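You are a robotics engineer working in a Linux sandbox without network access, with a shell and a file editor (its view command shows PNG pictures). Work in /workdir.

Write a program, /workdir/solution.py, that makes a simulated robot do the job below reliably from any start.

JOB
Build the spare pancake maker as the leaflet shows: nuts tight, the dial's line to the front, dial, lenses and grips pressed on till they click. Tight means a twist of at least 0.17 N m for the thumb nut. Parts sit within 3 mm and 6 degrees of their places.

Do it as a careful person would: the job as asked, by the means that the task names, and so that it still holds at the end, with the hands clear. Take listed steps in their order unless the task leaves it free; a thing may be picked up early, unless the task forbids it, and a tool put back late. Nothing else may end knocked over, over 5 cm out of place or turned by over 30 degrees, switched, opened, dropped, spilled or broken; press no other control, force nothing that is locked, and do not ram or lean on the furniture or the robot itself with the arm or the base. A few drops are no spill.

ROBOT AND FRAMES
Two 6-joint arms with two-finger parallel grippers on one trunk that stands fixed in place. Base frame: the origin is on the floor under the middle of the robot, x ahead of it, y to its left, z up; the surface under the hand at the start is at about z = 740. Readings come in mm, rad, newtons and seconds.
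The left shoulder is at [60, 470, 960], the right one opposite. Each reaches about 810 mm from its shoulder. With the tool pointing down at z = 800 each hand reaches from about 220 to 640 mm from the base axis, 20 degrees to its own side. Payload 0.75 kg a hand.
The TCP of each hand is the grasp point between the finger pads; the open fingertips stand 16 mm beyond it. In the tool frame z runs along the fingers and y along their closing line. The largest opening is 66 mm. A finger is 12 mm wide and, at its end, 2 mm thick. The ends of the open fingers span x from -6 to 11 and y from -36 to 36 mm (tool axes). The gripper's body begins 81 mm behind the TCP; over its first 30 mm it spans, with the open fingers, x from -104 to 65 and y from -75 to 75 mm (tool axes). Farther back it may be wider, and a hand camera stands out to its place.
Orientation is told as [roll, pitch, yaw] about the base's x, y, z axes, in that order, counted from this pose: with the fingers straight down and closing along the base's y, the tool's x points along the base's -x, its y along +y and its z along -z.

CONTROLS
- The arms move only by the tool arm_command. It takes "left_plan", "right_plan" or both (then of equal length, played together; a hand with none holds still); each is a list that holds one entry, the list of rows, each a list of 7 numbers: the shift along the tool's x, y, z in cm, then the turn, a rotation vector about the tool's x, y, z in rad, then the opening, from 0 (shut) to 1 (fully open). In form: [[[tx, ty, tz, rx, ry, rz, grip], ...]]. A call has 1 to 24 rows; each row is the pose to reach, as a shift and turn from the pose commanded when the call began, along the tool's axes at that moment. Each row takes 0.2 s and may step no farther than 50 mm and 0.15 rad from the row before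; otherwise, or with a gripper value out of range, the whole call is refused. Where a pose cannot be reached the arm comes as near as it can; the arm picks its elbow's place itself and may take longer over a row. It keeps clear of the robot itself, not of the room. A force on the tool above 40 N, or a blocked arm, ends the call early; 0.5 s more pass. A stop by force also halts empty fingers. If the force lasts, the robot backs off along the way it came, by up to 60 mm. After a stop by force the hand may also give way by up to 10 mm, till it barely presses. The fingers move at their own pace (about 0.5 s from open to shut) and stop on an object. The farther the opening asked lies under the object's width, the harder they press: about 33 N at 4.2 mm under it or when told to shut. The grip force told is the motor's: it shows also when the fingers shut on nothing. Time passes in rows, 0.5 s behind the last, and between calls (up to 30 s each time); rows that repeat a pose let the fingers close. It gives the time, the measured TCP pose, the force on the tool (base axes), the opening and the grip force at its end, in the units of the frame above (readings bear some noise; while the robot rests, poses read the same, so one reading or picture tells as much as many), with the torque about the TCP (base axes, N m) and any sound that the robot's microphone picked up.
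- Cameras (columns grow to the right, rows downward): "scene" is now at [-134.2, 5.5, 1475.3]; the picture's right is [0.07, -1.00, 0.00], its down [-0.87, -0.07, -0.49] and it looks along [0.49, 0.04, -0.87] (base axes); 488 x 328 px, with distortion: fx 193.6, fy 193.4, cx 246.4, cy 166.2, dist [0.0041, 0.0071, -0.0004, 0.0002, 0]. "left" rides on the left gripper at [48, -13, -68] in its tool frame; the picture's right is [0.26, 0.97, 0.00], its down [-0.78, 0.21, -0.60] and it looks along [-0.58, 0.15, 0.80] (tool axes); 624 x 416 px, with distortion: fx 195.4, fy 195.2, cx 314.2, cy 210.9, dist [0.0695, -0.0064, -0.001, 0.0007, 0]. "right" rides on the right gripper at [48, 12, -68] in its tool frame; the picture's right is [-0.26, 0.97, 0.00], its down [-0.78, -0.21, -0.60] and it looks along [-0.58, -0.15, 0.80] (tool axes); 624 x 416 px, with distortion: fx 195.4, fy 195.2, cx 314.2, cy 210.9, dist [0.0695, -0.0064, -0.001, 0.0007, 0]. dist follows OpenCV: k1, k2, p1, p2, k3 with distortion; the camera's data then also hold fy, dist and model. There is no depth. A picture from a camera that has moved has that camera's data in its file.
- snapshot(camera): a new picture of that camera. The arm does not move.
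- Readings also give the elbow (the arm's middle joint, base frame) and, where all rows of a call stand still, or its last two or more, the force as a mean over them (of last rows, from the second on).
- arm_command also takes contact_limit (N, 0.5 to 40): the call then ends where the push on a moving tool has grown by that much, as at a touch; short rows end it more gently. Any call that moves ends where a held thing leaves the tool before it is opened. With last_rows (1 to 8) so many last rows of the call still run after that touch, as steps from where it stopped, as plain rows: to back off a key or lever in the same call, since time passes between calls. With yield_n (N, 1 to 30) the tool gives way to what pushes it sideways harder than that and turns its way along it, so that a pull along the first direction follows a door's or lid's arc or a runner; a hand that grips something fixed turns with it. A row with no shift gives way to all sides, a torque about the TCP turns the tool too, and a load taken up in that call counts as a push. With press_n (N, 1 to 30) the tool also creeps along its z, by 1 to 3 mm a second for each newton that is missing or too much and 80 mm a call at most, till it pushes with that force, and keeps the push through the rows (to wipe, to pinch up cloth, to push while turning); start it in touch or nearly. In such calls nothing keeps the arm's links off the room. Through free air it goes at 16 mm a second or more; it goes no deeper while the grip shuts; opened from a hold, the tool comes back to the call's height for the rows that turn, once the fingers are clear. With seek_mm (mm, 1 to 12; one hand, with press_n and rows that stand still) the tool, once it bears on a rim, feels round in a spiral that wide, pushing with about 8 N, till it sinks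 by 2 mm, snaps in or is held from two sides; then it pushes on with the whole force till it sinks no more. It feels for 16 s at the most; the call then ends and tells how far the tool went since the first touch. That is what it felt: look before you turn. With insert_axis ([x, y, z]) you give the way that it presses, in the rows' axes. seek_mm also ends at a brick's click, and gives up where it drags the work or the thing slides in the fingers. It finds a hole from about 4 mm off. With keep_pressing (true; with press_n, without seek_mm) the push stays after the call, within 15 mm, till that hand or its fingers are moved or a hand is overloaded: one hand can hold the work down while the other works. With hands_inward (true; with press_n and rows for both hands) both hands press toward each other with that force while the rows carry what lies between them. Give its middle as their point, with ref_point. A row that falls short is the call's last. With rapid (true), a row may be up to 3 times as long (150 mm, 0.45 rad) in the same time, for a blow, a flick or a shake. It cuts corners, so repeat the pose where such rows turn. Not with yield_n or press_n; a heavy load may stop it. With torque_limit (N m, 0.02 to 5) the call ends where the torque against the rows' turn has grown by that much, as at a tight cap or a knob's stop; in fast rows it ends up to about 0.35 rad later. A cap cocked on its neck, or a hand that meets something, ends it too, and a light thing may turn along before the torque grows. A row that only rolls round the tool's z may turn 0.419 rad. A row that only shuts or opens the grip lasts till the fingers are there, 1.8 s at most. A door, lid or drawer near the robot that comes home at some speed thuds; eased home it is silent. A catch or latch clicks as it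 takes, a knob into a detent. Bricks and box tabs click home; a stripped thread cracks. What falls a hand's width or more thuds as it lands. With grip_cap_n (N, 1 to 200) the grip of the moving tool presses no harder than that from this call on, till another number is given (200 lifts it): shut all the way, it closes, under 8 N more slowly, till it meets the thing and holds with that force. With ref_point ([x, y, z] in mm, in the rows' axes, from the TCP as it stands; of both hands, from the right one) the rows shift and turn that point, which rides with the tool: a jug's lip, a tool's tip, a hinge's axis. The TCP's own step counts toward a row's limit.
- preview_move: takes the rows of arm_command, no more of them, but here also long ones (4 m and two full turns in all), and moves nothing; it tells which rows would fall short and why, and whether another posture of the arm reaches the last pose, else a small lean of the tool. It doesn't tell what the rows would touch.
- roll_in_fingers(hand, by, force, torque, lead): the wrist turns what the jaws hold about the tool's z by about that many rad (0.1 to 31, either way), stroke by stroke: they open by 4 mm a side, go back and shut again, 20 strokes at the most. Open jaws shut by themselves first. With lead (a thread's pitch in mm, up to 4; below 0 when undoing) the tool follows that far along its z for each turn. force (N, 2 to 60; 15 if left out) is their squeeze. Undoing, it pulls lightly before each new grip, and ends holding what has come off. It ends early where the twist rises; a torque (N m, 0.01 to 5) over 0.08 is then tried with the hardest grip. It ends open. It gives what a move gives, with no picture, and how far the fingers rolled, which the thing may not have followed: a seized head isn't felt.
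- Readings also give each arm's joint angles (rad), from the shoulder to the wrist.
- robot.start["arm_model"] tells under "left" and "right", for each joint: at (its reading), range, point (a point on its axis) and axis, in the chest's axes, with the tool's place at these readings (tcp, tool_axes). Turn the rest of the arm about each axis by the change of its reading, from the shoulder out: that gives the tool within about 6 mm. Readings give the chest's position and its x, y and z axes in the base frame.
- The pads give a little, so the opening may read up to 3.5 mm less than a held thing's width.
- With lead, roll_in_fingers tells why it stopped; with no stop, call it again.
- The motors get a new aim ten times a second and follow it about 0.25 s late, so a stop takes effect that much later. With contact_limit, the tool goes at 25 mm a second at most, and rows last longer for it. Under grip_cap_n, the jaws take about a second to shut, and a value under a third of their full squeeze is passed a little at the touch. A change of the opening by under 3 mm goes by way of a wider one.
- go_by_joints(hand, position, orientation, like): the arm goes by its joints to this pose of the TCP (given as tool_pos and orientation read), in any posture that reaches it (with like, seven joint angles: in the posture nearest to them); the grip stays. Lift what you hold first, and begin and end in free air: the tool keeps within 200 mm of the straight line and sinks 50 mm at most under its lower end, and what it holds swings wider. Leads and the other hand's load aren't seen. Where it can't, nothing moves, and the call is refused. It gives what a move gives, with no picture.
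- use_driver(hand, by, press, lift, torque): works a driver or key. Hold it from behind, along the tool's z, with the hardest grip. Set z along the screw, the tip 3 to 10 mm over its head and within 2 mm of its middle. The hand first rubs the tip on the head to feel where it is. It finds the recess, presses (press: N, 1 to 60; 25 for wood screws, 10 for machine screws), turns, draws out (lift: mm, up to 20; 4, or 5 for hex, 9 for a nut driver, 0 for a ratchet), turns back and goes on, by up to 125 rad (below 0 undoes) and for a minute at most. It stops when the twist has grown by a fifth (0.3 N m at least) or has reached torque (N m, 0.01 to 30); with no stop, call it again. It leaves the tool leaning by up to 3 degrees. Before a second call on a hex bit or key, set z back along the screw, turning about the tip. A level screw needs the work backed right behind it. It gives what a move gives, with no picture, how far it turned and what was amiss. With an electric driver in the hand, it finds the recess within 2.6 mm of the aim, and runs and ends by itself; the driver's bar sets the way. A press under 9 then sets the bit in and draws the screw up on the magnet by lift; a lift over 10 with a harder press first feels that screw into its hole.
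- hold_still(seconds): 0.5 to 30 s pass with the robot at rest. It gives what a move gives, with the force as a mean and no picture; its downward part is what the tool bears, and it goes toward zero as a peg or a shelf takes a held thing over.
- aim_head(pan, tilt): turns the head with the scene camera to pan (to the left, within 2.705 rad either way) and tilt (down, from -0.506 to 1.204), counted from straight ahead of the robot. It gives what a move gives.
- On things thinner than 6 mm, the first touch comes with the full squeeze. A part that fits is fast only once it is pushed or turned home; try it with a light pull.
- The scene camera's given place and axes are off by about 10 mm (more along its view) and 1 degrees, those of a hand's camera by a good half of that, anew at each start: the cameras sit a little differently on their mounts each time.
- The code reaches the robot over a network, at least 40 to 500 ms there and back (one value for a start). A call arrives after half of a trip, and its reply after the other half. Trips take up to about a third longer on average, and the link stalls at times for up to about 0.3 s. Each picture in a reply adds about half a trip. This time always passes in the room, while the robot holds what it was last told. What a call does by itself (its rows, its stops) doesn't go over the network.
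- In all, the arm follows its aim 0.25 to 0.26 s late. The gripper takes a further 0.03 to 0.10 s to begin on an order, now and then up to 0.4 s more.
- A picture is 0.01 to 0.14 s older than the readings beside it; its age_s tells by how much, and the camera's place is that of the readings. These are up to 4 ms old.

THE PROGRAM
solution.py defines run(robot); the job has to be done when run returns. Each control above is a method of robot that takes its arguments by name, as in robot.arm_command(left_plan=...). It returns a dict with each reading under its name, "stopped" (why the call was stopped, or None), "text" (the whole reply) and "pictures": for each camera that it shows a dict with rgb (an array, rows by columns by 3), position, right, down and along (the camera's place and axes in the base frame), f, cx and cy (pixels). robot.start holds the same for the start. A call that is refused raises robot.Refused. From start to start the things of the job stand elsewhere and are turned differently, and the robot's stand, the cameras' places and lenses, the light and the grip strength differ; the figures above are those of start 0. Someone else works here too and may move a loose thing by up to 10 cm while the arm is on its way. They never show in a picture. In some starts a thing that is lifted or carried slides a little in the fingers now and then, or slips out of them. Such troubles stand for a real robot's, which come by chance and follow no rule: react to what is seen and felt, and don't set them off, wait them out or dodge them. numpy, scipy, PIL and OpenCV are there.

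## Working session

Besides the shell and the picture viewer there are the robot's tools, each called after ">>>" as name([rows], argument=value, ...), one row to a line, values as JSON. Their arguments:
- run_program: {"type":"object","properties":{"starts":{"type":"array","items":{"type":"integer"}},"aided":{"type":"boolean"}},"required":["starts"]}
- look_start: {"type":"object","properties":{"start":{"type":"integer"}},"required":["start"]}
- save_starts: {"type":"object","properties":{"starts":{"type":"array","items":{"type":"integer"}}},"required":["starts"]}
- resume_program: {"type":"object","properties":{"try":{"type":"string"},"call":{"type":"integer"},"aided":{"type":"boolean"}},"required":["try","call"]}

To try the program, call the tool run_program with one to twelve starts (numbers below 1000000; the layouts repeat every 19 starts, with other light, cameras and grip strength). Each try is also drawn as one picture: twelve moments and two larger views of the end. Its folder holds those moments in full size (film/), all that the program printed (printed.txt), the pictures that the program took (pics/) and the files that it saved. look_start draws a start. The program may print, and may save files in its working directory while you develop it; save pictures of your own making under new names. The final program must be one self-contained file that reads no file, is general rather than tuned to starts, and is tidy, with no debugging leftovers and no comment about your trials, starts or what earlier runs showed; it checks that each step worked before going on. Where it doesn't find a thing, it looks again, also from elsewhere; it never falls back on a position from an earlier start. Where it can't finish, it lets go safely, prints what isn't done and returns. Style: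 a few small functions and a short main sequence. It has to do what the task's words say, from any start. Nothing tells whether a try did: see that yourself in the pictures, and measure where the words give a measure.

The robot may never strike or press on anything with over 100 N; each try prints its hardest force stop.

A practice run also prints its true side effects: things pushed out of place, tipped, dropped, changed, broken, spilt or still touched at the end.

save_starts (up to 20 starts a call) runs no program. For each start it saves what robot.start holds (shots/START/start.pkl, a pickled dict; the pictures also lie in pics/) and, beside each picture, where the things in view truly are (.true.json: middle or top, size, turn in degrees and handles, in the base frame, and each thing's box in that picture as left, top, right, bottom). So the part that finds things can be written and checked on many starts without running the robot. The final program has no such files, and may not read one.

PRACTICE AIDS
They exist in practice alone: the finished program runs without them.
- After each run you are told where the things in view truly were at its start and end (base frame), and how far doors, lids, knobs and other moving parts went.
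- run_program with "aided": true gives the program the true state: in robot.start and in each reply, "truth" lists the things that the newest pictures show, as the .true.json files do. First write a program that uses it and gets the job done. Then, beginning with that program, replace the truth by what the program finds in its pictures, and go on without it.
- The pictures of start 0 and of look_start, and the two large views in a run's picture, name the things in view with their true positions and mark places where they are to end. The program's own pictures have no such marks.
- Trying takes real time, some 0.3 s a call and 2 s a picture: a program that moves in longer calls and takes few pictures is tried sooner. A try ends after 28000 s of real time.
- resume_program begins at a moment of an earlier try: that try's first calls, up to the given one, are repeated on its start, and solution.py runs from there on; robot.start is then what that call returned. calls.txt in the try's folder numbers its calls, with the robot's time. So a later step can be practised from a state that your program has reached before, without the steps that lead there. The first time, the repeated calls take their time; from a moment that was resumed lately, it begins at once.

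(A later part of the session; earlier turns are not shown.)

```bash
cd /workdir && cat src/a_geometry.py src/b_solids.py src/c_parts.py src/d_vision.py
```

```text
"""Builds the spare pancake maker in the leaflet's order.

The joints read some degrees wrong, so every grasp and every fit is steered by the hand's camera: the edges of
simple solid models of the parts are matched to the picture. Lengths are in mm, angles in rad, poses are 4 x 4.
"""
import functools
import itertools
import math
from collections import Counter
from dataclasses import dataclass

import cv2
import numpy as np
from scipy.spatial import ConvexHull, cKDTree
from scipy.spatial.distance import cdist
from scipy.spatial.transform import Rotation

TABLE = 740.0
UP = np.array([0.0, 0.0, 1.0])


class Trouble(Exception):
    """A step did not work."""


class Lost(Trouble):
    """A part is not where it was thought to be."""

    def __init__(self, part):
        super().__init__(f"the {part.kind} is not where it was")
        self.part = part


# ---------------------------------------------------------------- poses

def turn(vector):
    return cv2.Rodrigues(np.asarray(vector, float))[0]


def turn_vector(rotation):
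    return Rotation.from_matrix(rotation[:3, :3]).as_rotvec()


def pose(place=(0, 0, 0), rotation=np.eye(3)):
    result = np.eye(4)
    result[:3, :3], result[:3, 3] = rotation, place
    return result


def upright(x, y, z=TABLE, yaw=0.0):
    return pose((x, y, z), turn((0, 0, yaw)))


def inverse(frame):
    return pose(-frame[:3, :3].T @ frame[:3, 3], frame[:3, :3].T)


def carry(frame, points):
    return np.asarray(points, float) @ frame[:3, :3].T + frame[:3, 3]


def nudged(frame, step):
    """The frame shifted by step[:3] and turned by step[3:], along its own axes."""
    return frame @ pose(step[:3], turn(step[3:]))


def step_between(first, second):
    relative = inverse(first) @ second
    return np.r_[relative[:3, 3], turn_vector(relative)]


def between(start, end, count):
    return np.array([nudged(start, step_between(start, end) * share) for share in np.linspace(0, 1, count)])


def adjoint(frame):
    """Turns small steps along the axes of a frame into steps along the axes that the frame is given in."""
    rotation = frame[:3, :3]
    return np.block([[rotation, np.cross(frame[:3, 3], rotation.T).T], [0 * rotation, rotation]])


def shifted(frame, shift):
    return pose(frame[:3, 3] + shift, frame[:3, :3])


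def yaw_of(frame):
    return math.atan2(frame[1, 0], frame[0, 0])


def tilt_of(frame):
    return math.acos(min(abs(frame[2, 2]), 1.0))


def wrap(angle, period=2 * math.pi):
    return (angle + period / 2) % period - period / 2


def norm(vectors):
    return np.linalg.norm(vectors, axis=-1)


def unit(vectors):
    return vectors / (norm(vectors)[..., None] + 1e-12)


def polar(radius, degrees):
    return radius * math.cos(math.radians(degrees)), radius * math.sin(math.radians(degrees))


# ---------------------------------------------------------------- solids: their edges, and where rays enter them

PAINT = 0.02


def spaced(length):
    count = int(np.clip(round(length / 2.0), 3, 150))
    return (np.arange(count)[:, None] + 0.5) / count


def line(start, end):
    start, end = np.asarray(start, float), np.asarray(end, float)
    share = spaced(norm(end - start))
    return np.c_[start + share * (end - start), np.tile(unit(end - start), (len(share), 1))]


def circle(centre, radius, z):
    angle = 2 * math.pi * spaced(max(2 * math.pi * radius, 32))
    return np.c_[centre + radius * np.c_[np.cos(angle), np.sin(angle)], 0 * angle + z,
                 -np.sin(angle), np.cos(angle), 0 * angle]


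def within_radius(offset, rays, radius):
    """The stretch of each ray that lies within the radius of an axis; offset and rays are square to that axis."""
    a, b = (rays ** 2).sum(-1) + 1e-12, (rays * offset).sum(-1)
    square = b * b - a * ((offset ** 2).sum(-1) - radius ** 2)
    root = np.sqrt(np.maximum(square, 0))
    return np.where(square > 0, (-b - root) / a, np.inf), (-b + root) / a


def within_heights(eye, rays, low, high):
    ends = (np.array([[low], [high]]) - eye[2]) / (rays[:, 2] + 1e-12)
    return ends.min(0), ends.max(0)


class Round:
    """An upright cylinder or tube. One with no height is a painted disc; a smooth one shows only its outline."""

    def __init__(self, colour, radius, low, high, at=(0, 0), bore=0.0, smooth=False):
        self.colour, self.radius, self.low, self.high, self.bore = colour, radius, low, max(high, low + PAINT), bore
        self.at, self.smooth = np.array(at, float), smooth

    def edges(self, eye):
        result = [circle(self.at, radius, self.high) for radius in (self.radius, self.bore) if radius]
        if self.high - self.low > 1:
            result.append(circle(self.at, self.radius, self.low))
            away = eye[:2] - self.at
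            spread = math.degrees(math.acos(min(self.radius / norm(away), 1)))
            for side in (-spread, spread):
                foot = self.at + polar(self.radius + 0.02, math.degrees(math.atan2(away[1], away[0])) + side)
                result.append(line((*foot, self.low), (*foot, self.high)))
        return np.vstack(result)

    def enter(self, eye, rays):
        top, bottom = within_heights(eye, rays, self.low, self.high)
        near, far = within_radius(eye[:2] - self.at, rays[:, :2], self.radius)
        depth = np.maximum(top, near)
        if self.bore:
            inside, wall = within_radius(eye[:2] - self.at, rays[:, :2], self.bore)
            depth = np.where((inside < depth) & (depth < wall), wall, depth)
        return np.where((depth < np.minimum(bottom, far)) & (depth > 0), depth, np.inf), depth == top


class Prism:
    """An upright convex prism, its corners counter-clockwise. One with no height is a painted patch."""
    smooth = False

    def __init__(self, colour, corners, low, high):
        self.colour, self.corners, self.low, self.high = colour, np.array(corners, float), low, max(high, low + PAINT)

    def edges(self, eye):
        result = []
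        for a, b in zip(self.corners, np.roll(self.corners, -1, 0)):
            result.append(line((*a, self.high), (*b, self.high)))
            if self.high - self.low > 1:
                result += [line((*a, self.low), (*b, self.low)), line((*a, self.low), (*a, self.high))]
        return np.vstack(result)

    def enter(self, eye, rays):
        top, bottom = within_heights(eye, rays, self.low, self.high)
        outward = (np.roll(self.corners, -1, 0) - self.corners)[:, ::-1] * (1, -1)
        rate = rays[:, :2] @ outward.T + 1e-12
        crossing = ((self.corners - eye[:2]) * outward).sum(1) / rate
        depth = np.maximum(top, np.where(rate < 0, crossing, -np.inf).max(1))
        leave = np.minimum(bottom, np.where(rate > 0, crossing, np.inf).min(1))
        return np.where((depth < leave) & (depth > 0), depth, np.inf), depth == top


class Rod:
    """A bent round rod along a level path."""
    smooth = False

    def __init__(self, colour, radius, path, z):
        self.colour, self.radius, self.path = colour, radius, np.array([(*point, z) for point in path], float)

    def edges(self, eye):
        axis = np.vstack([line(a, b) for a, b in zip(self.path, self.path[1:])])
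        side = unit(np.cross(axis[:, 3:], eye - axis[:, :3])) * (self.radius + 0.05)
        return np.vstack([np.c_[axis[:, :3] + sign * side, axis[:, 3:]] for sign in (-1, 1)])

    def enter(self, eye, rays):
        along, length = unit(np.diff(self.path, axis=0)), norm(np.diff(self.path, axis=0))
        offset = eye - self.path[:-1]
        start, rate = (offset * along).sum(1), rays @ along.T
        depth = within_radius(offset - start[:, None] * along, rays[:, None] - rate[..., None] * along, self.radius)[0]
        reach = start + rate * np.minimum(depth, 1e6)
        depth = np.where((reach > -0.5) & (reach < length + 0.5) & (depth > 0), depth, np.inf).min(1)
        return depth, np.ones(len(rays), bool)


class Blade:
    """A fan of triangles round its first corner. Only the edges between the given corners count as its outline."""
    smooth = False

    def __init__(self, colour, corners, outline):
        self.colour, self.corners, self.outline = colour, np.array(corners, float), outline

    def edges(self, eye):
        return np.vstack([line(self.corners[a], self.corners[b]) for a, b in self.outline])

    def enter(self, eye, rays):
        depth = np.full(len(rays), np.inf)
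        for b, c in zip(self.corners[1:], self.corners[2:]):
            shares = rays @ np.linalg.inv(np.array([self.corners[0], b, c]) - eye)
            depth = np.minimum(depth, np.where((shares > 0).all(1), 1 / (shares.sum(1) + 1e-12), np.inf))
        return depth, np.ones(len(rays), bool)


def box(colour, width, depth, low, high, at=(0, 0)):
    return Prism(colour, np.array([(-1, -1), (1, -1), (1, 1), (-1, 1)]) * (width / 2, depth / 2) + at, low, high)


def cap(colour, radius, height, bevel):
    """A cylinder with a rounded upper edge."""
    return [Round(colour, radius - bevel * inward, 0, height - bevel * down, smooth=True)
            for inward, down in ((0, 0.8), (0.3, 0.28), (0.8, 0))]


def frame_of_bars(colour, width, depth, wall, low, high, at):
    """Four bars round an opening of that width and depth."""
    x, y = at
    return ([box(colour, width + 2 * wall, wall, low, high, (x, y + s * (depth + wall) / 2)) for s in (-1, 1)]
            + [box(colour, wall, depth, low, high, (x + s * (width + wall) / 2, y)) for s in (-1, 1)])


def first_hit(bodies, eye, rays):
    """How far along each ray the first of the (solids, pose) bodies lies, its colour there, and a number per face."""
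    depth, colour = np.full(len(rays), np.inf), np.tile(np.array(BLUE, float), (len(rays), 1))
    face = np.zeros(len(rays), int)
    for number, (solids, frame) in enumerate(bodies):
        local_eye, local_rays = carry(inverse(frame), eye), rays @ frame[:3, :3]
        for index, solid in enumerate(solids):
            entry, on_top = solid.enter(local_eye, local_rays)
            nearer = np.flatnonzero(entry < depth)
            depth[nearer] = entry[nearer]
            face[nearer] = 1000 * number + 1 + (0 if solid.smooth else 1 + 2 * index + on_top[nearer])
            colour[nearer] = np.where(on_top[nearer], 1.0, 0.6)[:, None] * solid.colour
    return depth, colour, face

# ---------------------------------------------------------------- the parts; x to the right, y to the back, z up

BLUE, CREAM, WHITE, BLACK, DARK = (118, 135, 154), (205, 202, 187), (220, 219, 215), (45, 45, 45), (66, 64, 63)
YELLOW, BROWN, TEAL, RED, GREEN = (200, 167, 62), (111, 85, 70), (69, 125, 130), (182, 57, 53), (56, 154, 81)
DIM_CREAM, DIM_BLUE, METAL = (168, 165, 152), (75, 86, 98), (np.nan,) * 3
SIDES = (-1, 1)
PINS = [polar(45, angle) for angle in (90, 210, 330)]
STUDS = [polar(108, angle) for angle in (225, 45)]
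PEGS = [(-113.4, 0), (113.4, 0)]
PANEL, FUSE, LAMP = -126.0, -34.0, 36.0

WEDGE = [(5.95, 0, 16), (-3.85, -0.4, 15), (-29.65, 6.6, -57), (16.05, 21.5, -34)]
KNUCKLE = [(x, y, z) for y in (3, 24) for x, z in ((16, -34), (23.5, -43), (27.5, -54), (26, -66), (-27, -57), (-27, -85))]


def on_finger(points, side, opening):
    return (np.array(points) + (0, opening / 2, 0)) * (1, side, 1)


def ear(degrees, outline):
    corners = [(radius, -half) for radius, half in outline] + [(radius, half) for radius, half in outline[::-1]]
    return Prism(DARK, np.array(corners) @ turn((0, 0, math.radians(degrees)))[:2, :2].T, 0, 4.8)


def element_path():
    half = [(11, -75), (11, -63), (18.2, -54.9)] + [polar(57.8, angle) for angle in np.linspace(-66.4, 90, 12)]
    return half + [(-x, y) for x, y in half[-2::-1]]


MODELS = {
    "fingers": [Blade(BLACK, on_finger(WEDGE, s, 65.9), ((0, 1), (1, 2), (0, 3))) for s in SIDES],
    "housing": [Round(CREAM, 95.1, 4, 42.1, bore=91), Round(DIM_CREAM, 91, 4, 10),
                box(CREAM, 114.4, 79, 8, 10, (0, -119.3)),
                *frame_of_bars(CREAM, 107.1, 54.8, 3.25, 10, 14.9, (0, PANEL)),
                *frame_of_bars(BLACK, 35.25, 25.2, 3, 10, 14.8, (0, PANEL)),
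                *frame_of_bars(BLACK, 15.25, 27.2, 3, 10, 14.8, (FUSE, PANEL)),
                *[Round(CREAM, 14.5, 3.2, 42.1, at) for at in STUDS], *[Round(METAL, 2.9, 42.1, 57, at) for at in STUDS],
                *[Round(METAL, 3.4, 10, 30.7, at) for at in PINS],
                box(CREAM, 41.2, 11.7, 10, 31, (0, -81.9)), box(CREAM, 6.2, 11.7, 31, 40.1, (0, -81.9)),
                *[box(YELLOW, 8, 11.7, 31, 31, (11 * s, -81.9)) for s in SIDES]],
    "fuse": [box(YELLOW, 13.45, 25, 0.2, 16), *[box(METAL, 8.2, 4.2, 16, 16.1, (0, 8 * s)) for s in SIDES]],
    "thermostat": [box(BROWN, 33.4, 22.4, -0.4, 20.3), box(WHITE, 30.35, 5.4, 20.3, 20.3, (0, -8.4)),
                   Round(METAL, 2.7, 20.3, 38.8), *[box(YELLOW, 5.8, 6.6, 13.3, 14.3, (9 * s, 15.2)) for s in SIDES]],
    "cover": [box(TEAL, 105.7, 53.6, 0, 28), Round(BLACK, 4.65, 28, 28),
              *[Round(colour, radius, 28, top, (LAMP * s, 0)) for s, colour in zip(SIDES, (RED, GREEN))
                for radius, top in ((11, 28), (3.4, 37.8))],
              *[Round(WHITE, radius, 28, 28, polar(20.55, angle))
                for angle, radius in ((270, 1), (200, 1.5), (130, 2), (60, 2.5))]],
    "green lens": [Round(GREEN, 7.75, 0.3, 14, smooth=True)],
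    "red lens": [Round(RED, 7.75, 0.3, 14, smooth=True)],
    "dial": [Round(BLACK, 13.8, -0.3, 16.3), box(WHITE, 3.6, 12.8, 16.3, 16.3, (0, -7.4))],
    "shield": [Round(METAL, 72.3, 0, 11.3, bore=70.6), Round(METAL, 70.6, 0, 2.3), Round(METAL, 12.75, 2.3, 24),
               *[Round(DIM_BLUE, 4.3, 2.3, 2.3, at) for at in PINS]],
    "insulator": [Round(WHITE, 17, 0, 17.8), Round(WHITE, 7.5, 17.8, 27), Round(BLACK, 3.9, 27, 27)],
    "element": [Rod(DARK, 3.9, element_path(), 4), *[Rod(YELLOW, 3.9, [(11 * s, -75), (11 * s, -87)], 4) for s in SIDES]],
    "plate": [Round(DARK, 95, 0, 9, bore=92), Round(DARK, 92, 0, 5),
              *[ear(angle, ((90, 18.5), (122, 11.8), (125.7, 5))) for angle in (0, 180)],
              *[ear(angle, ((90, 16.6), (116, 11), (121, 4.9))) for angle in (45, 225)],
              *[Round(METAL, 5.35, 4.8, 31, at) for at in PEGS], *[Round(METAL, 4.2, 4.8, 4.8, at) for at in STUDS]],
    "nut": [Round(METAL, 12.15, 4.6, 15.1), Round(BLACK, 3.15, 15.1, 15.1)],
    "grip": cap(TEAL, 13, 34, 4),
    "rest": [box(METAL, 76, 128, 0, 3), *[box(METAL, 7, 128, 3, 20, (34.5 * s, 0)) for s in SIDES]],
}

# ---------------------------------------------------------------- matching models to a picture

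LEEWAY = (0.9, 0.9, 0.5, 0.002, 0.002, 0.004)


class View:
    """A picture with its lens. Points and poses are given in the camera's frame."""

    def __init__(self, picture, hidden=None):
        self.rgb = cv2.GaussianBlur(picture["rgb"].astype(np.float32), (0, 0), 0.6)
        self.focal = np.array([picture["f"], picture["fy"]])
        self.centre = np.array([picture["cx"], picture["cy"]])
        self.distortion = np.array(picture["dist"], float)
        self.told = pose(picture["position"], np.array([picture[k] for k in ("right", "down", "along")]).T)
        self.told[:3, :3] = turn(turn_vector(self.told))
        self.hidden = np.zeros(self.rgb.shape[:2], bool) if hidden is None else hidden

    def project(self, points):
        flat = np.clip(points[..., :2] / np.maximum(points[..., 2:], 1.0), -2.2, 2.2)
        x, y = flat[..., 0], flat[..., 1]
        k1, k2, p1, p2, k3 = self.distortion
        r = x * x + y * y
        gain = 1 + r * (k1 + r * (k2 + r * k3))
        bent = np.stack([x * gain + 2 * p1 * x * y + p2 * (r + 2 * x * x),
                         y * gain + p1 * (r + 2 * y * y) + 2 * p2 * x * y], -1)
        return bent * self.focal + self.centre

    def rays(self, pixels):
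        wanted = np.asarray(pixels, float)
        rays = np.concatenate([(wanted - self.centre) / self.focal, np.ones_like(wanted[..., :1])], -1)
        for _ in range(12):
            rays[..., :2] += 0.8 * (wanted - self.project(rays)) / self.focal
        return rays

    def shows(self, points, margin=3):
        pixels = np.rint(self.project(points)).astype(int)
        limit = np.array(self.hidden.shape[::-1]) - 1
        inside = ((pixels >= margin) & (pixels <= limit - margin)).all(-1) & (points[..., 2] > 15)
        pixels = np.clip(pixels, 0, limit)
        return inside & ~self.hidden[pixels[..., 1], pixels[..., 0]]

    def colours(self, pixels, image=None):
        return cv2.remap(self.rgb if image is None else image, pixels.astype(np.float32), None, cv2.INTER_LINEAR,
                         borderMode=cv2.BORDER_REPLICATE)


class Outline:
    """The visible edges of a body, each with the steps in colour to expect across it, with either side in shadow."""

    def __init__(self, view, solids, frame, others=()):
        edges = np.vstack([solid.edges(inverse(frame)[:3, 3]) for solid in solids])
        index = np.flatnonzero(view.shows(carry(frame, edges[:, :3])))
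        points, tangents = carry(frame, edges[index, :3]), edges[index, 3:] @ frame[:3, :3].T
        across = np.cross(points, tangents)
        aside = unit(across) * norm(points)[:, None] * 0.003
        bodies = [(solids, frame), *others]
        hits = first_hit(bodies, np.zeros(3), np.vstack([points, points + aside, points - aside]))
        depth, colour, face = (np.split(values, 3) for values in hits)
        step = colour[1] - colour[2]
        shiny = np.isnan(step).any(1)
        keep = (depth[0] > 1 - 0.5 / norm(points)) & (norm(across) > 0.3 * norm(points))
        keep &= (face[1] != face[2]) & (shiny | (norm(np.nan_to_num(step)) > 30))
        self.view, self.index, self.points, self.shiny = view, index[keep], edges[index[keep], :3], shiny[keep]
        self.steps = unit(np.nan_to_num([a * colour[1][keep] - b * colour[2][keep] for a, b in ((1, 1), (1, 2), (2, 1))]))
        self.slack = np.maximum(0.9, 0.55 * view.focal[0] / norm(points[keep]))
        pixels = view.project(points[keep])
        self.tangent = unit(view.project(points[keep] + 0.1 * tangents[keep]) - pixels)
        self.normal = self.tangent[:, ::-1] * (-1, 1)
        self.normal *= np.sign(((view.project((points + aside)[keep]) - pixels) * self.normal).sum(1))[:, None]

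    def pixels(self, frame):
        return self.view.project(carry(frame, self.points))

    def motion(self, frame):
        """How the edge pixels move with the six small steps of the body: edges x 2 x 6."""
        sizes = np.array([0.01] * 3 + [1e-4] * 3)
        moved = np.stack([self.pixels(nudged(frame, step)) for step in np.diag(sizes)], -1)
        return (moved - self.pixels(frame)[..., None]) / sizes

    def response(self, change, some=slice(None)):
        """How well changes in colour (edges x places x 3) agree with the expected steps."""
        along = (change @ self.steps[:, some].transpose(1, 2, 0).astype(np.float32)).max(-1)
        return np.where(self.shiny[some, None], 0.8 * norm(change), along)

    def match(self, frame, reach):
        """For each edge point: how far along its normal the picture's edge lies, and how clear it is (0 to 1)."""
        offsets = np.arange(-reach - 1.5, reach + 1.6, 0.5)
        spots = self.pixels(frame)[:, None] + offsets[:, None] * self.normal[:, None]
        profile = sum(self.view.colours(spots + k * self.tangent[:, None]) for k in (-1, 0, 1)) / 3
        strength, offsets = self.response(profile[:, 2:] - profile[:, :-2]), offsets[1:-1]
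        before, middle, after = strength[:, :-2], strength[:, 1:-1], strength[:, 2:]
        peaks = np.where((middle >= before) & (middle > after) & (middle > 0), middle, 0)
        best = (np.sqrt(peaks) * np.exp(-0.5 * (offsets[1:-1] / reach) ** 2)).argmax(1)
        a, b, c, peak = (values[np.arange(len(best)), best] for values in (before, middle, after, peaks))
        fine = np.clip(0.5 * (a - c) / np.minimum(a - 2 * b + c, -1e-6), -1, 1)
        light = profile.mean((1, 2))
        return offsets[1:-1][best] + 0.5 * fine, np.clip((peak - 3) / (2 + 0.08 * light), 0, 1)

    def likely_steps(self, frame, spread, count):
        """The best few of many poses drawn from the covariance, as steps from the frame."""
        steps = np.random.default_rng(0).multivariate_normal(np.zeros(6), 1.5 * spread, 3000)
        steps[0] = 0
        some = np.unique(np.linspace(0, len(self.points) - 1, 160).astype(int))
        shifts = self.motion(frame)[some] @ steps.T
        blur = np.clip(shifts.std(2).mean() / 6, 0.8, 2.5)
        soft = cv2.GaussianBlur(self.view.rgb, (0, 0), blur)
        spots, normal = self.pixels(frame)[some, None] + shifts.transpose(0, 2, 1), self.normal[some, None] * blur
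        change = self.view.colours(spots + normal, soft) - self.view.colours(spots - normal, soft)
        order, chosen = np.argsort(-np.tanh(self.response(change, some) / 50).sum(0)), []
        for k in order[:200]:
            if len(chosen) < count and all(np.abs(shifts[..., k] - shifts[..., j]).mean() > blur for j in chosen):
                chosen.append(k)
        return steps[chosen]


@dataclass
class Fit:
    frame: np.ndarray
    information: np.ndarray
    quality: float
    edges: int


def refine(view, solids, start, expected, spread, others):
    """Pulls the model's edges onto the picture's, held near the expected pose by the covariance."""
    frame, stiffness, information, quality = start, np.linalg.inv(spread), np.zeros((6, 6)), 0.0
    for number, reach in enumerate((4, 3, 2.5, 2, 1.5, 1.5)):
        if number in (0, 3):
            outline = Outline(view, solids, frame, others)
        if len(outline.points) < 10:
            return Fit(frame, np.zeros((6, 6)), 0.0, 0)
        offset, clear = outline.match(frame, reach)
        slope = (outline.motion(frame) * outline.normal[..., None]).sum(1)
        step, drift = np.zeros(6), step_between(expected, frame)
        for _ in range(4):
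            weight = clear / (1 + ((offset - slope @ step) / (0.35 * reach)) ** 2) ** 2
            weight *= 4 / (1 + len(weight) / 100)
            information = (slope.T * weight) @ slope
            step = np.linalg.solve(information + stiffness, slope.T @ (weight * offset) - stiffness @ drift)
        frame = nudged(frame, step)
        quality = np.mean(np.sqrt(clear) * np.exp(-((offset - slope @ step) / outline.slack) ** 2))
    return Fit(frame, information, quality, len(outline.points))


def fit(view, solids, expected, spread, others=(), tries=3):
    """Finds a body in the picture, given its expected pose and the covariance of that pose.
    It is sought a little more widely than that, so that a wrong belief does not confirm itself."""
    outline, wide = Outline(view, solids, expected, others), spread + np.diag(np.square(LEEWAY))
    if len(outline.points) < 10:
        return Fit(expected, np.zeros((6, 6)), 0.0, 0)
    fits = [refine(view, solids, nudged(expected, step), expected, wide, others)
            for step in outline.likely_steps(expected, wide, tries)]
    best = max(fits, key=lambda found: found.quality)
    pull = (best.information + np.linalg.inv(wide)) @ step_between(expected, best.frame)
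    best.frame = nudged(expected, np.linalg.solve(best.information + np.linalg.inv(spread), pull))
    return best
```

```bash
cd /workdir && cat src/e_arm.py src/f_world.py src/g_hand.py
```

```text
# ---------------------------------------------------------------- the arm: kinematics and motion

SHOULDERS = {"left": np.array([60.0, 470.0, 960.0]), "right": np.array([60.0, -470.0, 960.0])}
UPPER_ARM, FOREARM, WRIST_TO_TOOL = np.array([60.0, 0.0, 300.0]), 299.7, 199.7
LOWEST = np.array([-2.9, -1.7, 0.42, -2.0, 0.35, -2.95])
HIGHEST = np.array([2.9, 1.15, 2.9, 2.0, 2.1, 2.95])
STIFFNESS = np.array([43, 265, 227, 10, 37, 10.4]) * 1000
FRICTION = np.array([5.0, 13.0, 6.0, 0.5, 1.0, 2.0]) / 1000
SCATTER = np.array([3.0, 1.5, 3.0, 3.0, 3.0, 3.0]) / 1000
MIRROR = {"left": np.array([-1, 1, 1, -1, 1, -1]), "right": np.ones(6)}
DOWN = np.diag([-1.0, 1.0, -1.0])
FULL_OPENING = 66.0


def about_y(angle):
    return turn((0, angle, 0))


def about_z(angle):
    return turn((0, 0, angle))


def tool_pose(side, joints):
    upper = about_z(joints[0]) @ about_y(joints[1])
    fore = upper @ about_y(joints[2])
    tool = fore @ about_z(joints[3]) @ about_y(joints[4]) @ about_z(joints[5])
    return pose(SHOULDERS[side] + upper @ UPPER_ARM + fore[:, 2] * FOREARM + tool[:, 2] * WRIST_TO_TOOL, tool)


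def joint_angles(side, tools):
    """The elbow-up postures for one or many tool poses. Beyond the reach the elbow comes out straight."""
    wrist = tools[..., :3, 3] - tools[..., :3, 2] * WRIST_TO_TOOL - SHOULDERS[side]
    upper, crank = norm(UPPER_ARM), math.atan2(UPPER_ARM[0], UPPER_ARM[2])
    bend = np.arccos(np.clip((norm(wrist) ** 2 - upper ** 2 - FOREARM ** 2) / (2 * upper * FOREARM), -1, 1))
    swing = np.arctan2(wrist[..., 1], wrist[..., 0])
    lift = np.arctan2(norm(wrist[..., :2]), wrist[..., 2])
    lift -= np.arctan2(FOREARM * np.sin(bend), upper + FOREARM * np.cos(bend))
    across = np.stack([-np.sin(swing), np.cos(swing), 0 * swing], -1)
    along = np.sin(lift + bend)[..., None] * np.cross(across, UP) + np.cos(lift + bend)[..., None] * UP
    hand = np.stack([np.cross(across, along), across, along], -2) @ tools[..., :3, :3]
    return np.stack([swing, lift - crank, bend + crank, np.arctan2(hand[..., 1, 2], hand[..., 0, 2]),
                     np.arccos(np.clip(hand[..., 2, 2], -1, 1)), np.arctan2(hand[..., 2, 1], -hand[..., 2, 0])], -1)


def jacobian(side, joints, point):
    """How a point of the tool shifts, and how the tool turns, with each joint; in the base's axes."""
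    tool, moved = tool_pose(side, joints), [tool_pose(side, joints + step) for step in 1e-5 * np.eye(6)]
    return np.array([np.r_[carry(other, point) - carry(tool, point), turn_vector(other[:3, :3] @ tool[:3, :3].T)]
                     for other in moved]).T / 1e-5


def own_sag(joints):
    """How far the command must lead each joint to bear the arm's weight."""
    reach = 60 * math.cos(joints[1]) + 300 * math.sin(joints[1]) + 300 * math.sin(joints[1] + joints[2])
    return np.array([0, -4e-5 * reach, -0.011 * math.sin(joints[1] + joints[2]), 0, 0, 0])


def hand_pose(side, place, yaw, lean=0.0):
    """Fingers down, turned by yaw, their tips leaning away from the shoulder."""
    outward = unit(np.r_[np.asarray(place, float)[:2] - SHOULDERS[side][:2], 0])
    return pose(place, turn(lean * np.cross(outward, UP)) @ about_z(yaw) @ DOWN)


class Arm:
    """One arm in terms of its joint readings. The joints are soft, so each command leads its posture."""

    def __init__(self, robot, side):
        self.robot, self.side, self.grip, self.heard = robot, side, 1.0, ""
        self.note(robot.start)
        self.aim, self.aim_known, self.weight, self.weight_at = self.joints, False, 0.0, np.zeros(3)
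        self.bias, self.bias_doubt = np.zeros(6), np.full(6, 0.005 ** 2)

    def note(self, reply):
        """Takes in a reply. The joint readings are coarse, so they are blended with the tool's pose."""
        self.opening, self.heard = reply[self.side + "_opening"], self.heard + reply["text"].partition("heard:")[2]
        joints = np.delete(reply[self.side + "_joint angles"], 2) * MIRROR[self.side]
        tool, slopes = tool_pose(self.side, joints), jacobian(self.side, joints, np.zeros(3))
        spin = Rotation.from_euler("xyz", reply[self.side + "_orientation"]).as_matrix() @ DOWN @ tool[:3, :3].T
        miss = np.r_[reply[self.side + "_tool_pos"] - tool[:3, 3], turn_vector(spin)]
        self.joints = joints + slopes.T @ np.linalg.solve(slopes @ slopes.T + np.diag([300 ** 2] * 3 + [4] * 3), miss)

    def row(self, command):
        step = step_between(tool_pose(self.side, self.aim), tool_pose(self.side, command))
        return [*(step / (10, 10, 10, 1, 1, 1)).tolist(), self.grip]

    def jump(self, joints):
        """Goes to a command in free air. Afterwards the commanded pose is known, whatever it was before."""
        tool, like = tool_pose(self.side, joints), np.insert(joints * MIRROR[self.side], 2, 0.0)
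        spin = Rotation.from_matrix(tool[:3, :3] @ DOWN).as_euler("xyz")
        self.note(self.robot.go_by_joints(hand=self.side, position=tool[:3, 3].tolist(), orientation=spin.tolist(),
                                          like=like.tolist()))
        self.aim, self.aim_known = joints, True

    def give(self, joints, force, point):
        """How far the command must lead the joints for a point of the tool to push with that force."""
        return jacobian(self.side, joints, point)[:3].T @ force / STIFFNESS

    def balanced(self, joints):
        """The command that holds a posture."""
        load = self.give(joints, UP * self.weight, self.weight_at) if self.weight else 0
        return joints + own_sag(joints) + self.bias + load

    def course(self, legs):
        """The commands for legs, each a list of postures and a pace, and those for coming to rest."""
        course, last = [], self.joints
        for postures, pace in legs:
            commands = []
            for posture in postures:
                self.driven = np.abs(posture - last) > 0.0005
                lead = np.sign(posture - last) * FRICTION * self.driven
                commands, last = commands + [self.balanced(last) + lead, self.balanced(posture) + lead], posture
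            course += [(commands, pace), *dwell(commands[-1], 1)]
        self.bias_doubt += (0.01 * min(norm(last - self.joints), 0.5)) ** 2 + 0.0005 ** 2
        return course + [course[-1], ([self.balanced(last)], 1)]

    def learn_sag(self, wanted):
        gain = self.bias_doubt / (self.bias_doubt + SCATTER ** 2) * self.driven
        self.bias += gain * np.clip(wanted - self.joints, -0.02, 0.02)
        self.bias_doubt *= 1 - gain

    def press(self, force, point):
        """Pushes a point of the tool down for a moment."""
        lead = self.give(self.joints, -UP * force, point)
        pushed = self.balanced(self.joints) + lead + np.tanh(lead / 0.001) * FRICTION
        play({self: [([pushed], 0.15), *dwell(pushed, 2)]})


def dwell(command, rows):
    return [([command], 1)] * rows


def resampled(points, count, clock=None):
    clock = range(len(points)) if clock is None else clock
    return list(np.transpose([np.interp(np.linspace(0, clock[-1], count), clock, column) for column in np.transpose(points)]))


def rows_needed(side, commands):
    """How many rows each step between commands takes at full pace."""
    tools = [tool_pose(side, joints) for joints in commands]
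    steps = np.array([step_between(a, b) for a, b in zip(tools, tools[1:])])
    return np.maximum(norm(steps[:, :3]) / 44, norm(steps[:, 3:]) / 0.135) + 1e-6


def play(courses):
    """Plays each arm's course, a list of legs with their commands and pace, so that the arms keep in step."""
    commands = {arm: [arm.aim] for arm in courses}
    for legs in zip(*courses.values()):
        fine = {arm: resampled([commands[arm][-1], *np.clip(corners, LOWEST - 0.07, HIGHEST + 0.07)], 4 * len(corners) + 1)
                for arm, (corners, _) in zip(courses, legs)}
        clock = np.r_[0, np.cumsum(np.max([rows_needed(arm.side, own) for arm, own in fine.items()], 0)) / legs[0][1]]
        for arm, own in fine.items():
            commands[arm] += resampled(own, int(clock[-1]) + 2, clock)[1:]
    for first in range(1, len(next(iter(commands.values()))), 24):
        plans = {arm.side + "_plan": [[arm.row(command) for command in own[first:first + 24]]] for arm, own in commands.items()}
        reply = next(iter(commands)).robot.arm_command(**plans)
        halt = reply["stopped"] or ("out of reach" in reply["text"] and "out of reach")
        for arm, own in commands.items():
            arm.note(reply)
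            arm.aim, arm.aim_known = (arm.joints, False) if halt else (own[:first + 24][-1], arm.aim_known)
        if halt:
            raise Trouble(f"an arm halted: {halt}")



# ---------------------------------------------------------------- what is known: one Kalman filter over arms and parts

class Belief:
    """One Gaussian over the small errors of several estimates."""

    def __init__(self):
        self.covariance, self.estimates = np.zeros((0, 0)), []

    def add(self, value, sigmas):
        estimate = Estimate(value, np.arange(6) + len(self.covariance))
        self.estimates.append(estimate)
        self.covariance = np.pad(self.covariance, (0, 6))
        self.blur(estimate, sigmas)
        return estimate

    def forget(self, estimate):
        kept = np.delete(np.arange(len(self.covariance)), estimate.slots)
        self.covariance = self.covariance[np.ix_(kept, kept)]
        self.estimates.remove(estimate)
        for number, other in enumerate(self.estimates):
            other.slots = np.arange(6) + 6 * number

    def scale(self, estimate, matrix):
        """Maps the error of an estimate by a matrix."""
        self.covariance[estimate.slots] = matrix @ self.covariance[estimate.slots]
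        self.covariance[:, estimate.slots] = self.covariance[:, estimate.slots] @ matrix.T

    def blur(self, estimate, sigmas, keep=1.0, axes=np.eye(6)):
        """Keeps a share of what is known about an estimate and adds new doubt along the axes."""
        self.scale(estimate, keep * np.eye(6))
        self.covariance[np.ix_(estimate.slots, estimate.slots)] += axes * np.square(sigmas) @ axes.T

    def predict(self, function, estimates):
        """A pose that depends on some estimates, and its covariance with all errors and with itself."""
        expected, slopes = function(), np.zeros((6, len(self.covariance)))
        for estimate in estimates:
            value = estimate.value
            for slot, step in zip(estimate.slots, 1e-4 * np.eye(6)):
                estimate.move(step)
                slopes[:, slot] = step_between(expected, function()) / 1e-4
                estimate.value = value
        cross = self.covariance @ slopes.T
        return expected, cross, slopes @ cross + np.diag([1e-4] * 3 + [1e-8] * 3)

    def learn(self, prediction, found):
        expected, cross, spread = prediction
        gain = cross @ np.linalg.inv(spread)
        correction = gain @ step_between(expected, found.frame)
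        for estimate in self.estimates:
            estimate.move(correction[estimate.slots])
        left = np.linalg.inv(np.linalg.inv(spread) + found.information)
        self.covariance -= gain @ (spread - left) @ gain.T


@dataclass(eq=False)
class Estimate:
    """A pose, or six numbers."""
    value: np.ndarray
    slots: np.ndarray

    def move(self, step):
        self.value = nudged(self.value, step) if self.value.ndim == 2 else self.value + step


def finger_mask(view, mount, opening):
    mask = np.zeros(view.hidden.shape, np.uint8)
    mask[-80:] = 1
    for side, points in itertools.product(SIDES, (WEDGE + KNUCKLE[:1], KNUCKLE)):
        pixels = view.project(carry(inverse(mount), on_finger(points, side, opening)))
        cv2.fillConvexPoly(mask, cv2.convexHull(np.rint(pixels).astype(np.int32)), 1)
    return cv2.dilate(mask, np.ones((7, 7), np.uint8)) > 0


# ---------------------------------------------------------------- a hand with its camera, and the parts that it sees

WOBBLE = np.array([1.8, 1.8, 1.0, 0.005, 0.005, 0.002])
SHOVE = np.array([1.0, 1.0, 0.0, 0.0, 0.0, 0.012])
PINCH = np.array([0.0, 0.0, 10.0])


@dataclass(eq=False)
class Part:
    """A part whose place is known relative to its carrier: the table (None), a hand or the housing."""
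    kind: str
    place: Estimate
    carrier: object = None
    seat: np.ndarray = None

    def frame(self):
        return self.carrier.frame() @ self.place.value if self.carrier else self.place.value

    def estimates(self):
        return [self.place] + (self.carrier.estimates() if self.carrier else [])


class Holder:
    """One hand, or both together, moving in terms of true poses."""
    hands, held = (), None

    def move(self, *legs, learn=True):
        """Goes along legs, each a list of postures and a pace, and comes to rest."""
        legs = [(np.reshape(postures, (-1, len(self.hands), 6)), pace) for postures, pace in legs]
        play({hand: hand.course([(postures[:, k], pace) for postures, pace in legs]) for k, hand in enumerate(self.hands)})
        for hand, wanted in zip(self.hands, legs[-1][0][-1]) if learn else ():
            hand.learn_sag(wanted)

    def straight(self, start, end):
        """Postures along the straight line between two poses."""
        way = step_between(start, end)
        count = int(norm(way[:3]) / 25 + norm(way[3:]) / 0.2) + 2
        return [self.posture(frame) for frame in between(start, end, count)[1:]]

    def rise(self, height, pace=0.3):
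        self.move((self.straight(self.frame(), shifted(self.frame(), UP * height)), pace))
        for hand in self.hands:
            if not hand.aim_known:
                hand.jump(hand.aim)

    def relax(self):
        """Stops pushing."""
        play({hand: [([hand.balanced(hand.joints)], 0.3)] for hand in self.hands})

    def set_opening(self, width):
        for hand in self.hands:
            hand.grip = float(np.clip(width / FULL_OPENING, 0, 1))
        play({hand: dwell(hand.aim, 4) for hand in self.hands})

    def miss(self, tool, point):
        """How far a point of the tool, and its heading, are from where they would be at that pose."""
        here = self.frame()
        return np.r_[carry(tool, point) - carry(here, point), turn_vector(tool[:3, :3] @ here[:3, :3].T)]

    def settle(self, tool, point=PINCH, within=1.0, tries=4):
        """Steps to a pose till the point is within so many mm."""
        lever = max(radius_of(self.held.kind) if self.held else 0, 40)
        for _ in range(tries):
            miss = self.miss(tool, point)
            if norm(miss[:2]) < within and abs(miss[2]) < max(within, 1) and norm(miss[3:] * (40, 40, lever)) < max(within, 1):
                break
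            self.move(([self.toward(tool, point)], 0.35))

    def tap(self, tool, point, depth):
        """Goes down through a pose and that much farther."""
        self.move(([self.toward(tool, point, depth)], 0.15), learn=False)

    def look(self):
        for hand in self.hands:
            hand.take_picture()


class Hand(Arm, Holder):
    """An arm that knows how wrong its readings are."""
    slide, slide_at = np.array([1.0, 0.15, 1.0, 0.008, 0.04, 0.015]), pose(PINCH)

    def __init__(self, robot, side, belief):
        super().__init__(robot, side)
        self.hands, self.belief, self.looked_from, self.view, self.cast = [self], belief, self.joints, None, None
        mount = inverse(tool_pose(side, self.joints)) @ View(robot.start["pictures"][side]).told
        self.offsets = belief.add(np.zeros(6), [0.04] * 6)
        self.stand = belief.add(np.eye(4), (3, 2, 2, 0, 0, 0))
        self.wobble = belief.add(np.zeros(6), WOBBLE)
        self.mount = belief.add(mount, (4, 4, 7, 0.007, 0.007, 0.007))

    def frame(self, joints=None):
        joints = self.joints if joints is None else joints
        return nudged(self.stand.value @ tool_pose(self.side, joints + self.offsets.value), self.wobble.value)

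    def camera(self):
        return self.frame() @ self.mount.value

    def estimates(self):
        return [self.offsets, self.stand, self.wobble]

    def posture(self, tools):
        bare = inverse(self.stand.value) @ tools @ inverse(nudged(np.eye(4), self.wobble.value))
        return joint_angles(self.side, bare) - self.offsets.value

    def way_to(self, tool):
        return [self.frame(joints) for joints in np.linspace(self.joints, self.posture(tool), 10)]

    def toward(self, tool, point, depth=0.0):
        """The posture for a pose nearby. Small errors of the sticky waist and elbow are made up for by the wrist.
        The depth beyond the pose is left to the shoulder alone, so that the tool passes the pose exactly."""
        change = self.posture(tool) - self.joints
        slopes = jacobian(self.side, self.joints + self.offsets.value, point)
        if np.abs(change).max() < 0.04:
            change[[0, 2]] *= np.abs(change[[0, 2]]) > (0.004, 0.007)
            free = [1, 3, 4, 5]
            left = self.miss(tool, point) - slopes[:, [0, 2]] @ change[[0, 2]]
            change[free] = np.linalg.solve(slopes[np.ix_([0, 1, 2, 5], free)], left[[0, 1, 2, 5]])
        change[1] -= depth / slopes[2, 1]
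        return self.joints + change

    def take_picture(self):
        self.view = View(self.robot.snapshot(camera=self.side)["pictures"][self.side])
        self.view.hidden = finger_mask(self.view, self.mount.value, self.opening)
        keep = 0.98 * math.exp(-norm(self.joints - self.looked_from) / 0.5)
        self.belief.blur(self.wobble, WOBBLE * math.sqrt(1 - keep ** 2), keep)
        self.wobble.value, self.looked_from = self.wobble.value * keep, self.joints


class Pair(Holder):
    """Both hands on one part. Their frame lies midway between the pinches, with x from one to the other."""
    slide, slide_at = np.array([0.5, 0.5, 0.6, 0.02, 0.005, 0.005]), np.eye(4)

    def __init__(self, hands):
        self.hands, self.ups = hands, [hand.frame()[2, :3] for hand in hands]
        self.tools = [inverse(self.frame()) @ hand.frame() for hand in hands]

    def frame(self):
        frames = [hand.frame() for hand in self.hands]
        first, second = (carry(frame, PINCH) for frame in frames)
        along = unit(second - first)
        across = unit(np.cross(sum(frame[:3, :3] @ up for frame, up in zip(frames, self.ups)), along))
        return pose((first + second) / 2, np.c_[along, across, np.cross(along, across)])

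    def estimates(self):
        return [estimate for hand in self.hands for estimate in hand.estimates()]

    def posture(self, frame):
        return [hand.posture(frame @ tool) for hand, tool in zip(self.hands, self.tools)]

    def way_to(self, frame):
        return between(self.frame(), frame, 10)

    def toward(self, frame, point, depth=0.0):
        return [hand.toward(frame @ tool, PINCH, depth) for hand, tool in zip(self.hands, self.tools)]


class Bench:
    """Both hands and all the parts."""

    def __init__(self, robot):
        self.robot, self.belief, self.parts, self.table_edges = robot, Belief(), [], None
        self.hands = [Hand(robot, side, self.belief) for side in SHOULDERS]

    def add(self, kind, frame, sigmas):
        self.parts.append(Part(kind, self.belief.add(frame, sigmas)))
        return self.parts[-1]

    def forget(self, part):
        for other in [other for other in self.parts if other.carrier is part]:
            self.forget(other)
        self.parts.remove(part)
        self.belief.forget(part.place)

    def spin(self, part, angle):
        """Takes a part to be turned by that angle from how it was thought to be."""
        part.place.value = part.place.value @ upright(0, 0, 0, angle)
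        self.belief.scale(part.place, adjoint(upright(0, 0, 0, -angle)))
        self.belief.blur(part.place, (0.5, 0.5, 0, 0, 0, 0.1))

    def inside_table(self, points):
        return -(points[..., :2] @ self.table_edges[:, :2].T + self.table_edges[:, 2]).max(-1)

    def named(self, kind):
        return next(part for part in self.parts if part.kind == kind)

    def loose(self, kind):
        return [part for part in self.parts if part.kind == kind and part.seat is None]

    def hand_over(self, part, carrier, frame, sigmas):
        """From now on the part, which is at that pose, moves with the carrier."""
        part.carrier, part.place.value = carrier, inverse(carrier.frame()) @ frame if carrier else frame
        self.belief.blur(part.place, sigmas, 0)

    def loosen(self, part, scale):
        """Allows for a part's having slid in the fingers or on what it stands on."""
        if isinstance(part.carrier, Holder):
            axes = adjoint(inverse(part.place.value) @ part.carrier.slide_at)
            self.belief.blur(part.place, part.carrier.slide * scale, axes=axes)
        else:
            self.belief.blur(part.place, SHOVE * scale)

    def predict(self, hand, part):
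        return self.belief.predict(lambda: inverse(hand.camera()) @ part.frame(),
                                   {hand.mount, *hand.estimates(), *part.estimates()})

    def match(self, hand, part, tries=3):
        prediction = self.predict(hand, part)
        others = [(MODELS[other.kind], inverse(hand.camera()) @ other.frame()) for other in self.parts
                  if other is not part and norm(other.frame()[:2, 3] - part.frame()[:2, 3]) < 200]
        return prediction, fit(hand.view, MODELS[part.kind], prediction[0], prediction[2], others, tries)

    def see(self, hand, part, tries=3, surprise=math.inf):
        """Matches a part to the hand's last picture and learns from it. Returns whether it was there."""
        prediction, found = self.match(hand, part, tries)
        step = step_between(prediction[0], found.frame)
        if found.quality < 0.5 or step @ np.linalg.solve(prediction[2], step) > surprise:
            return False
        self.belief.learn(prediction, found)
        return True

    def track(self, holder, part):
        """Sees a part, allowing more and more for its having moved."""
        for scale, surprise in ((0, 25), (2, math.inf), (6, math.inf)):
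            self.loosen(part, scale)
            if any([self.see(hand, part, 4, surprise) for hand in holder.hands]):
                return
        raise Lost(part)

    def see_fingers(self, hand):
        """Learns how the camera sits on the hand from the open fingers in its last picture."""
        hand.view.hidden[:] = False
        prediction = self.belief.predict(lambda: inverse(hand.mount.value), [hand.mount])
        found = fit(hand.view, MODELS["fingers"], prediction[0], prediction[2], tries=6)
        found.information /= 4
        self.belief.learn(prediction, found)
        hand.view.hidden = finger_mask(hand.view, hand.mount.value, hand.opening)
        return found.quality
```

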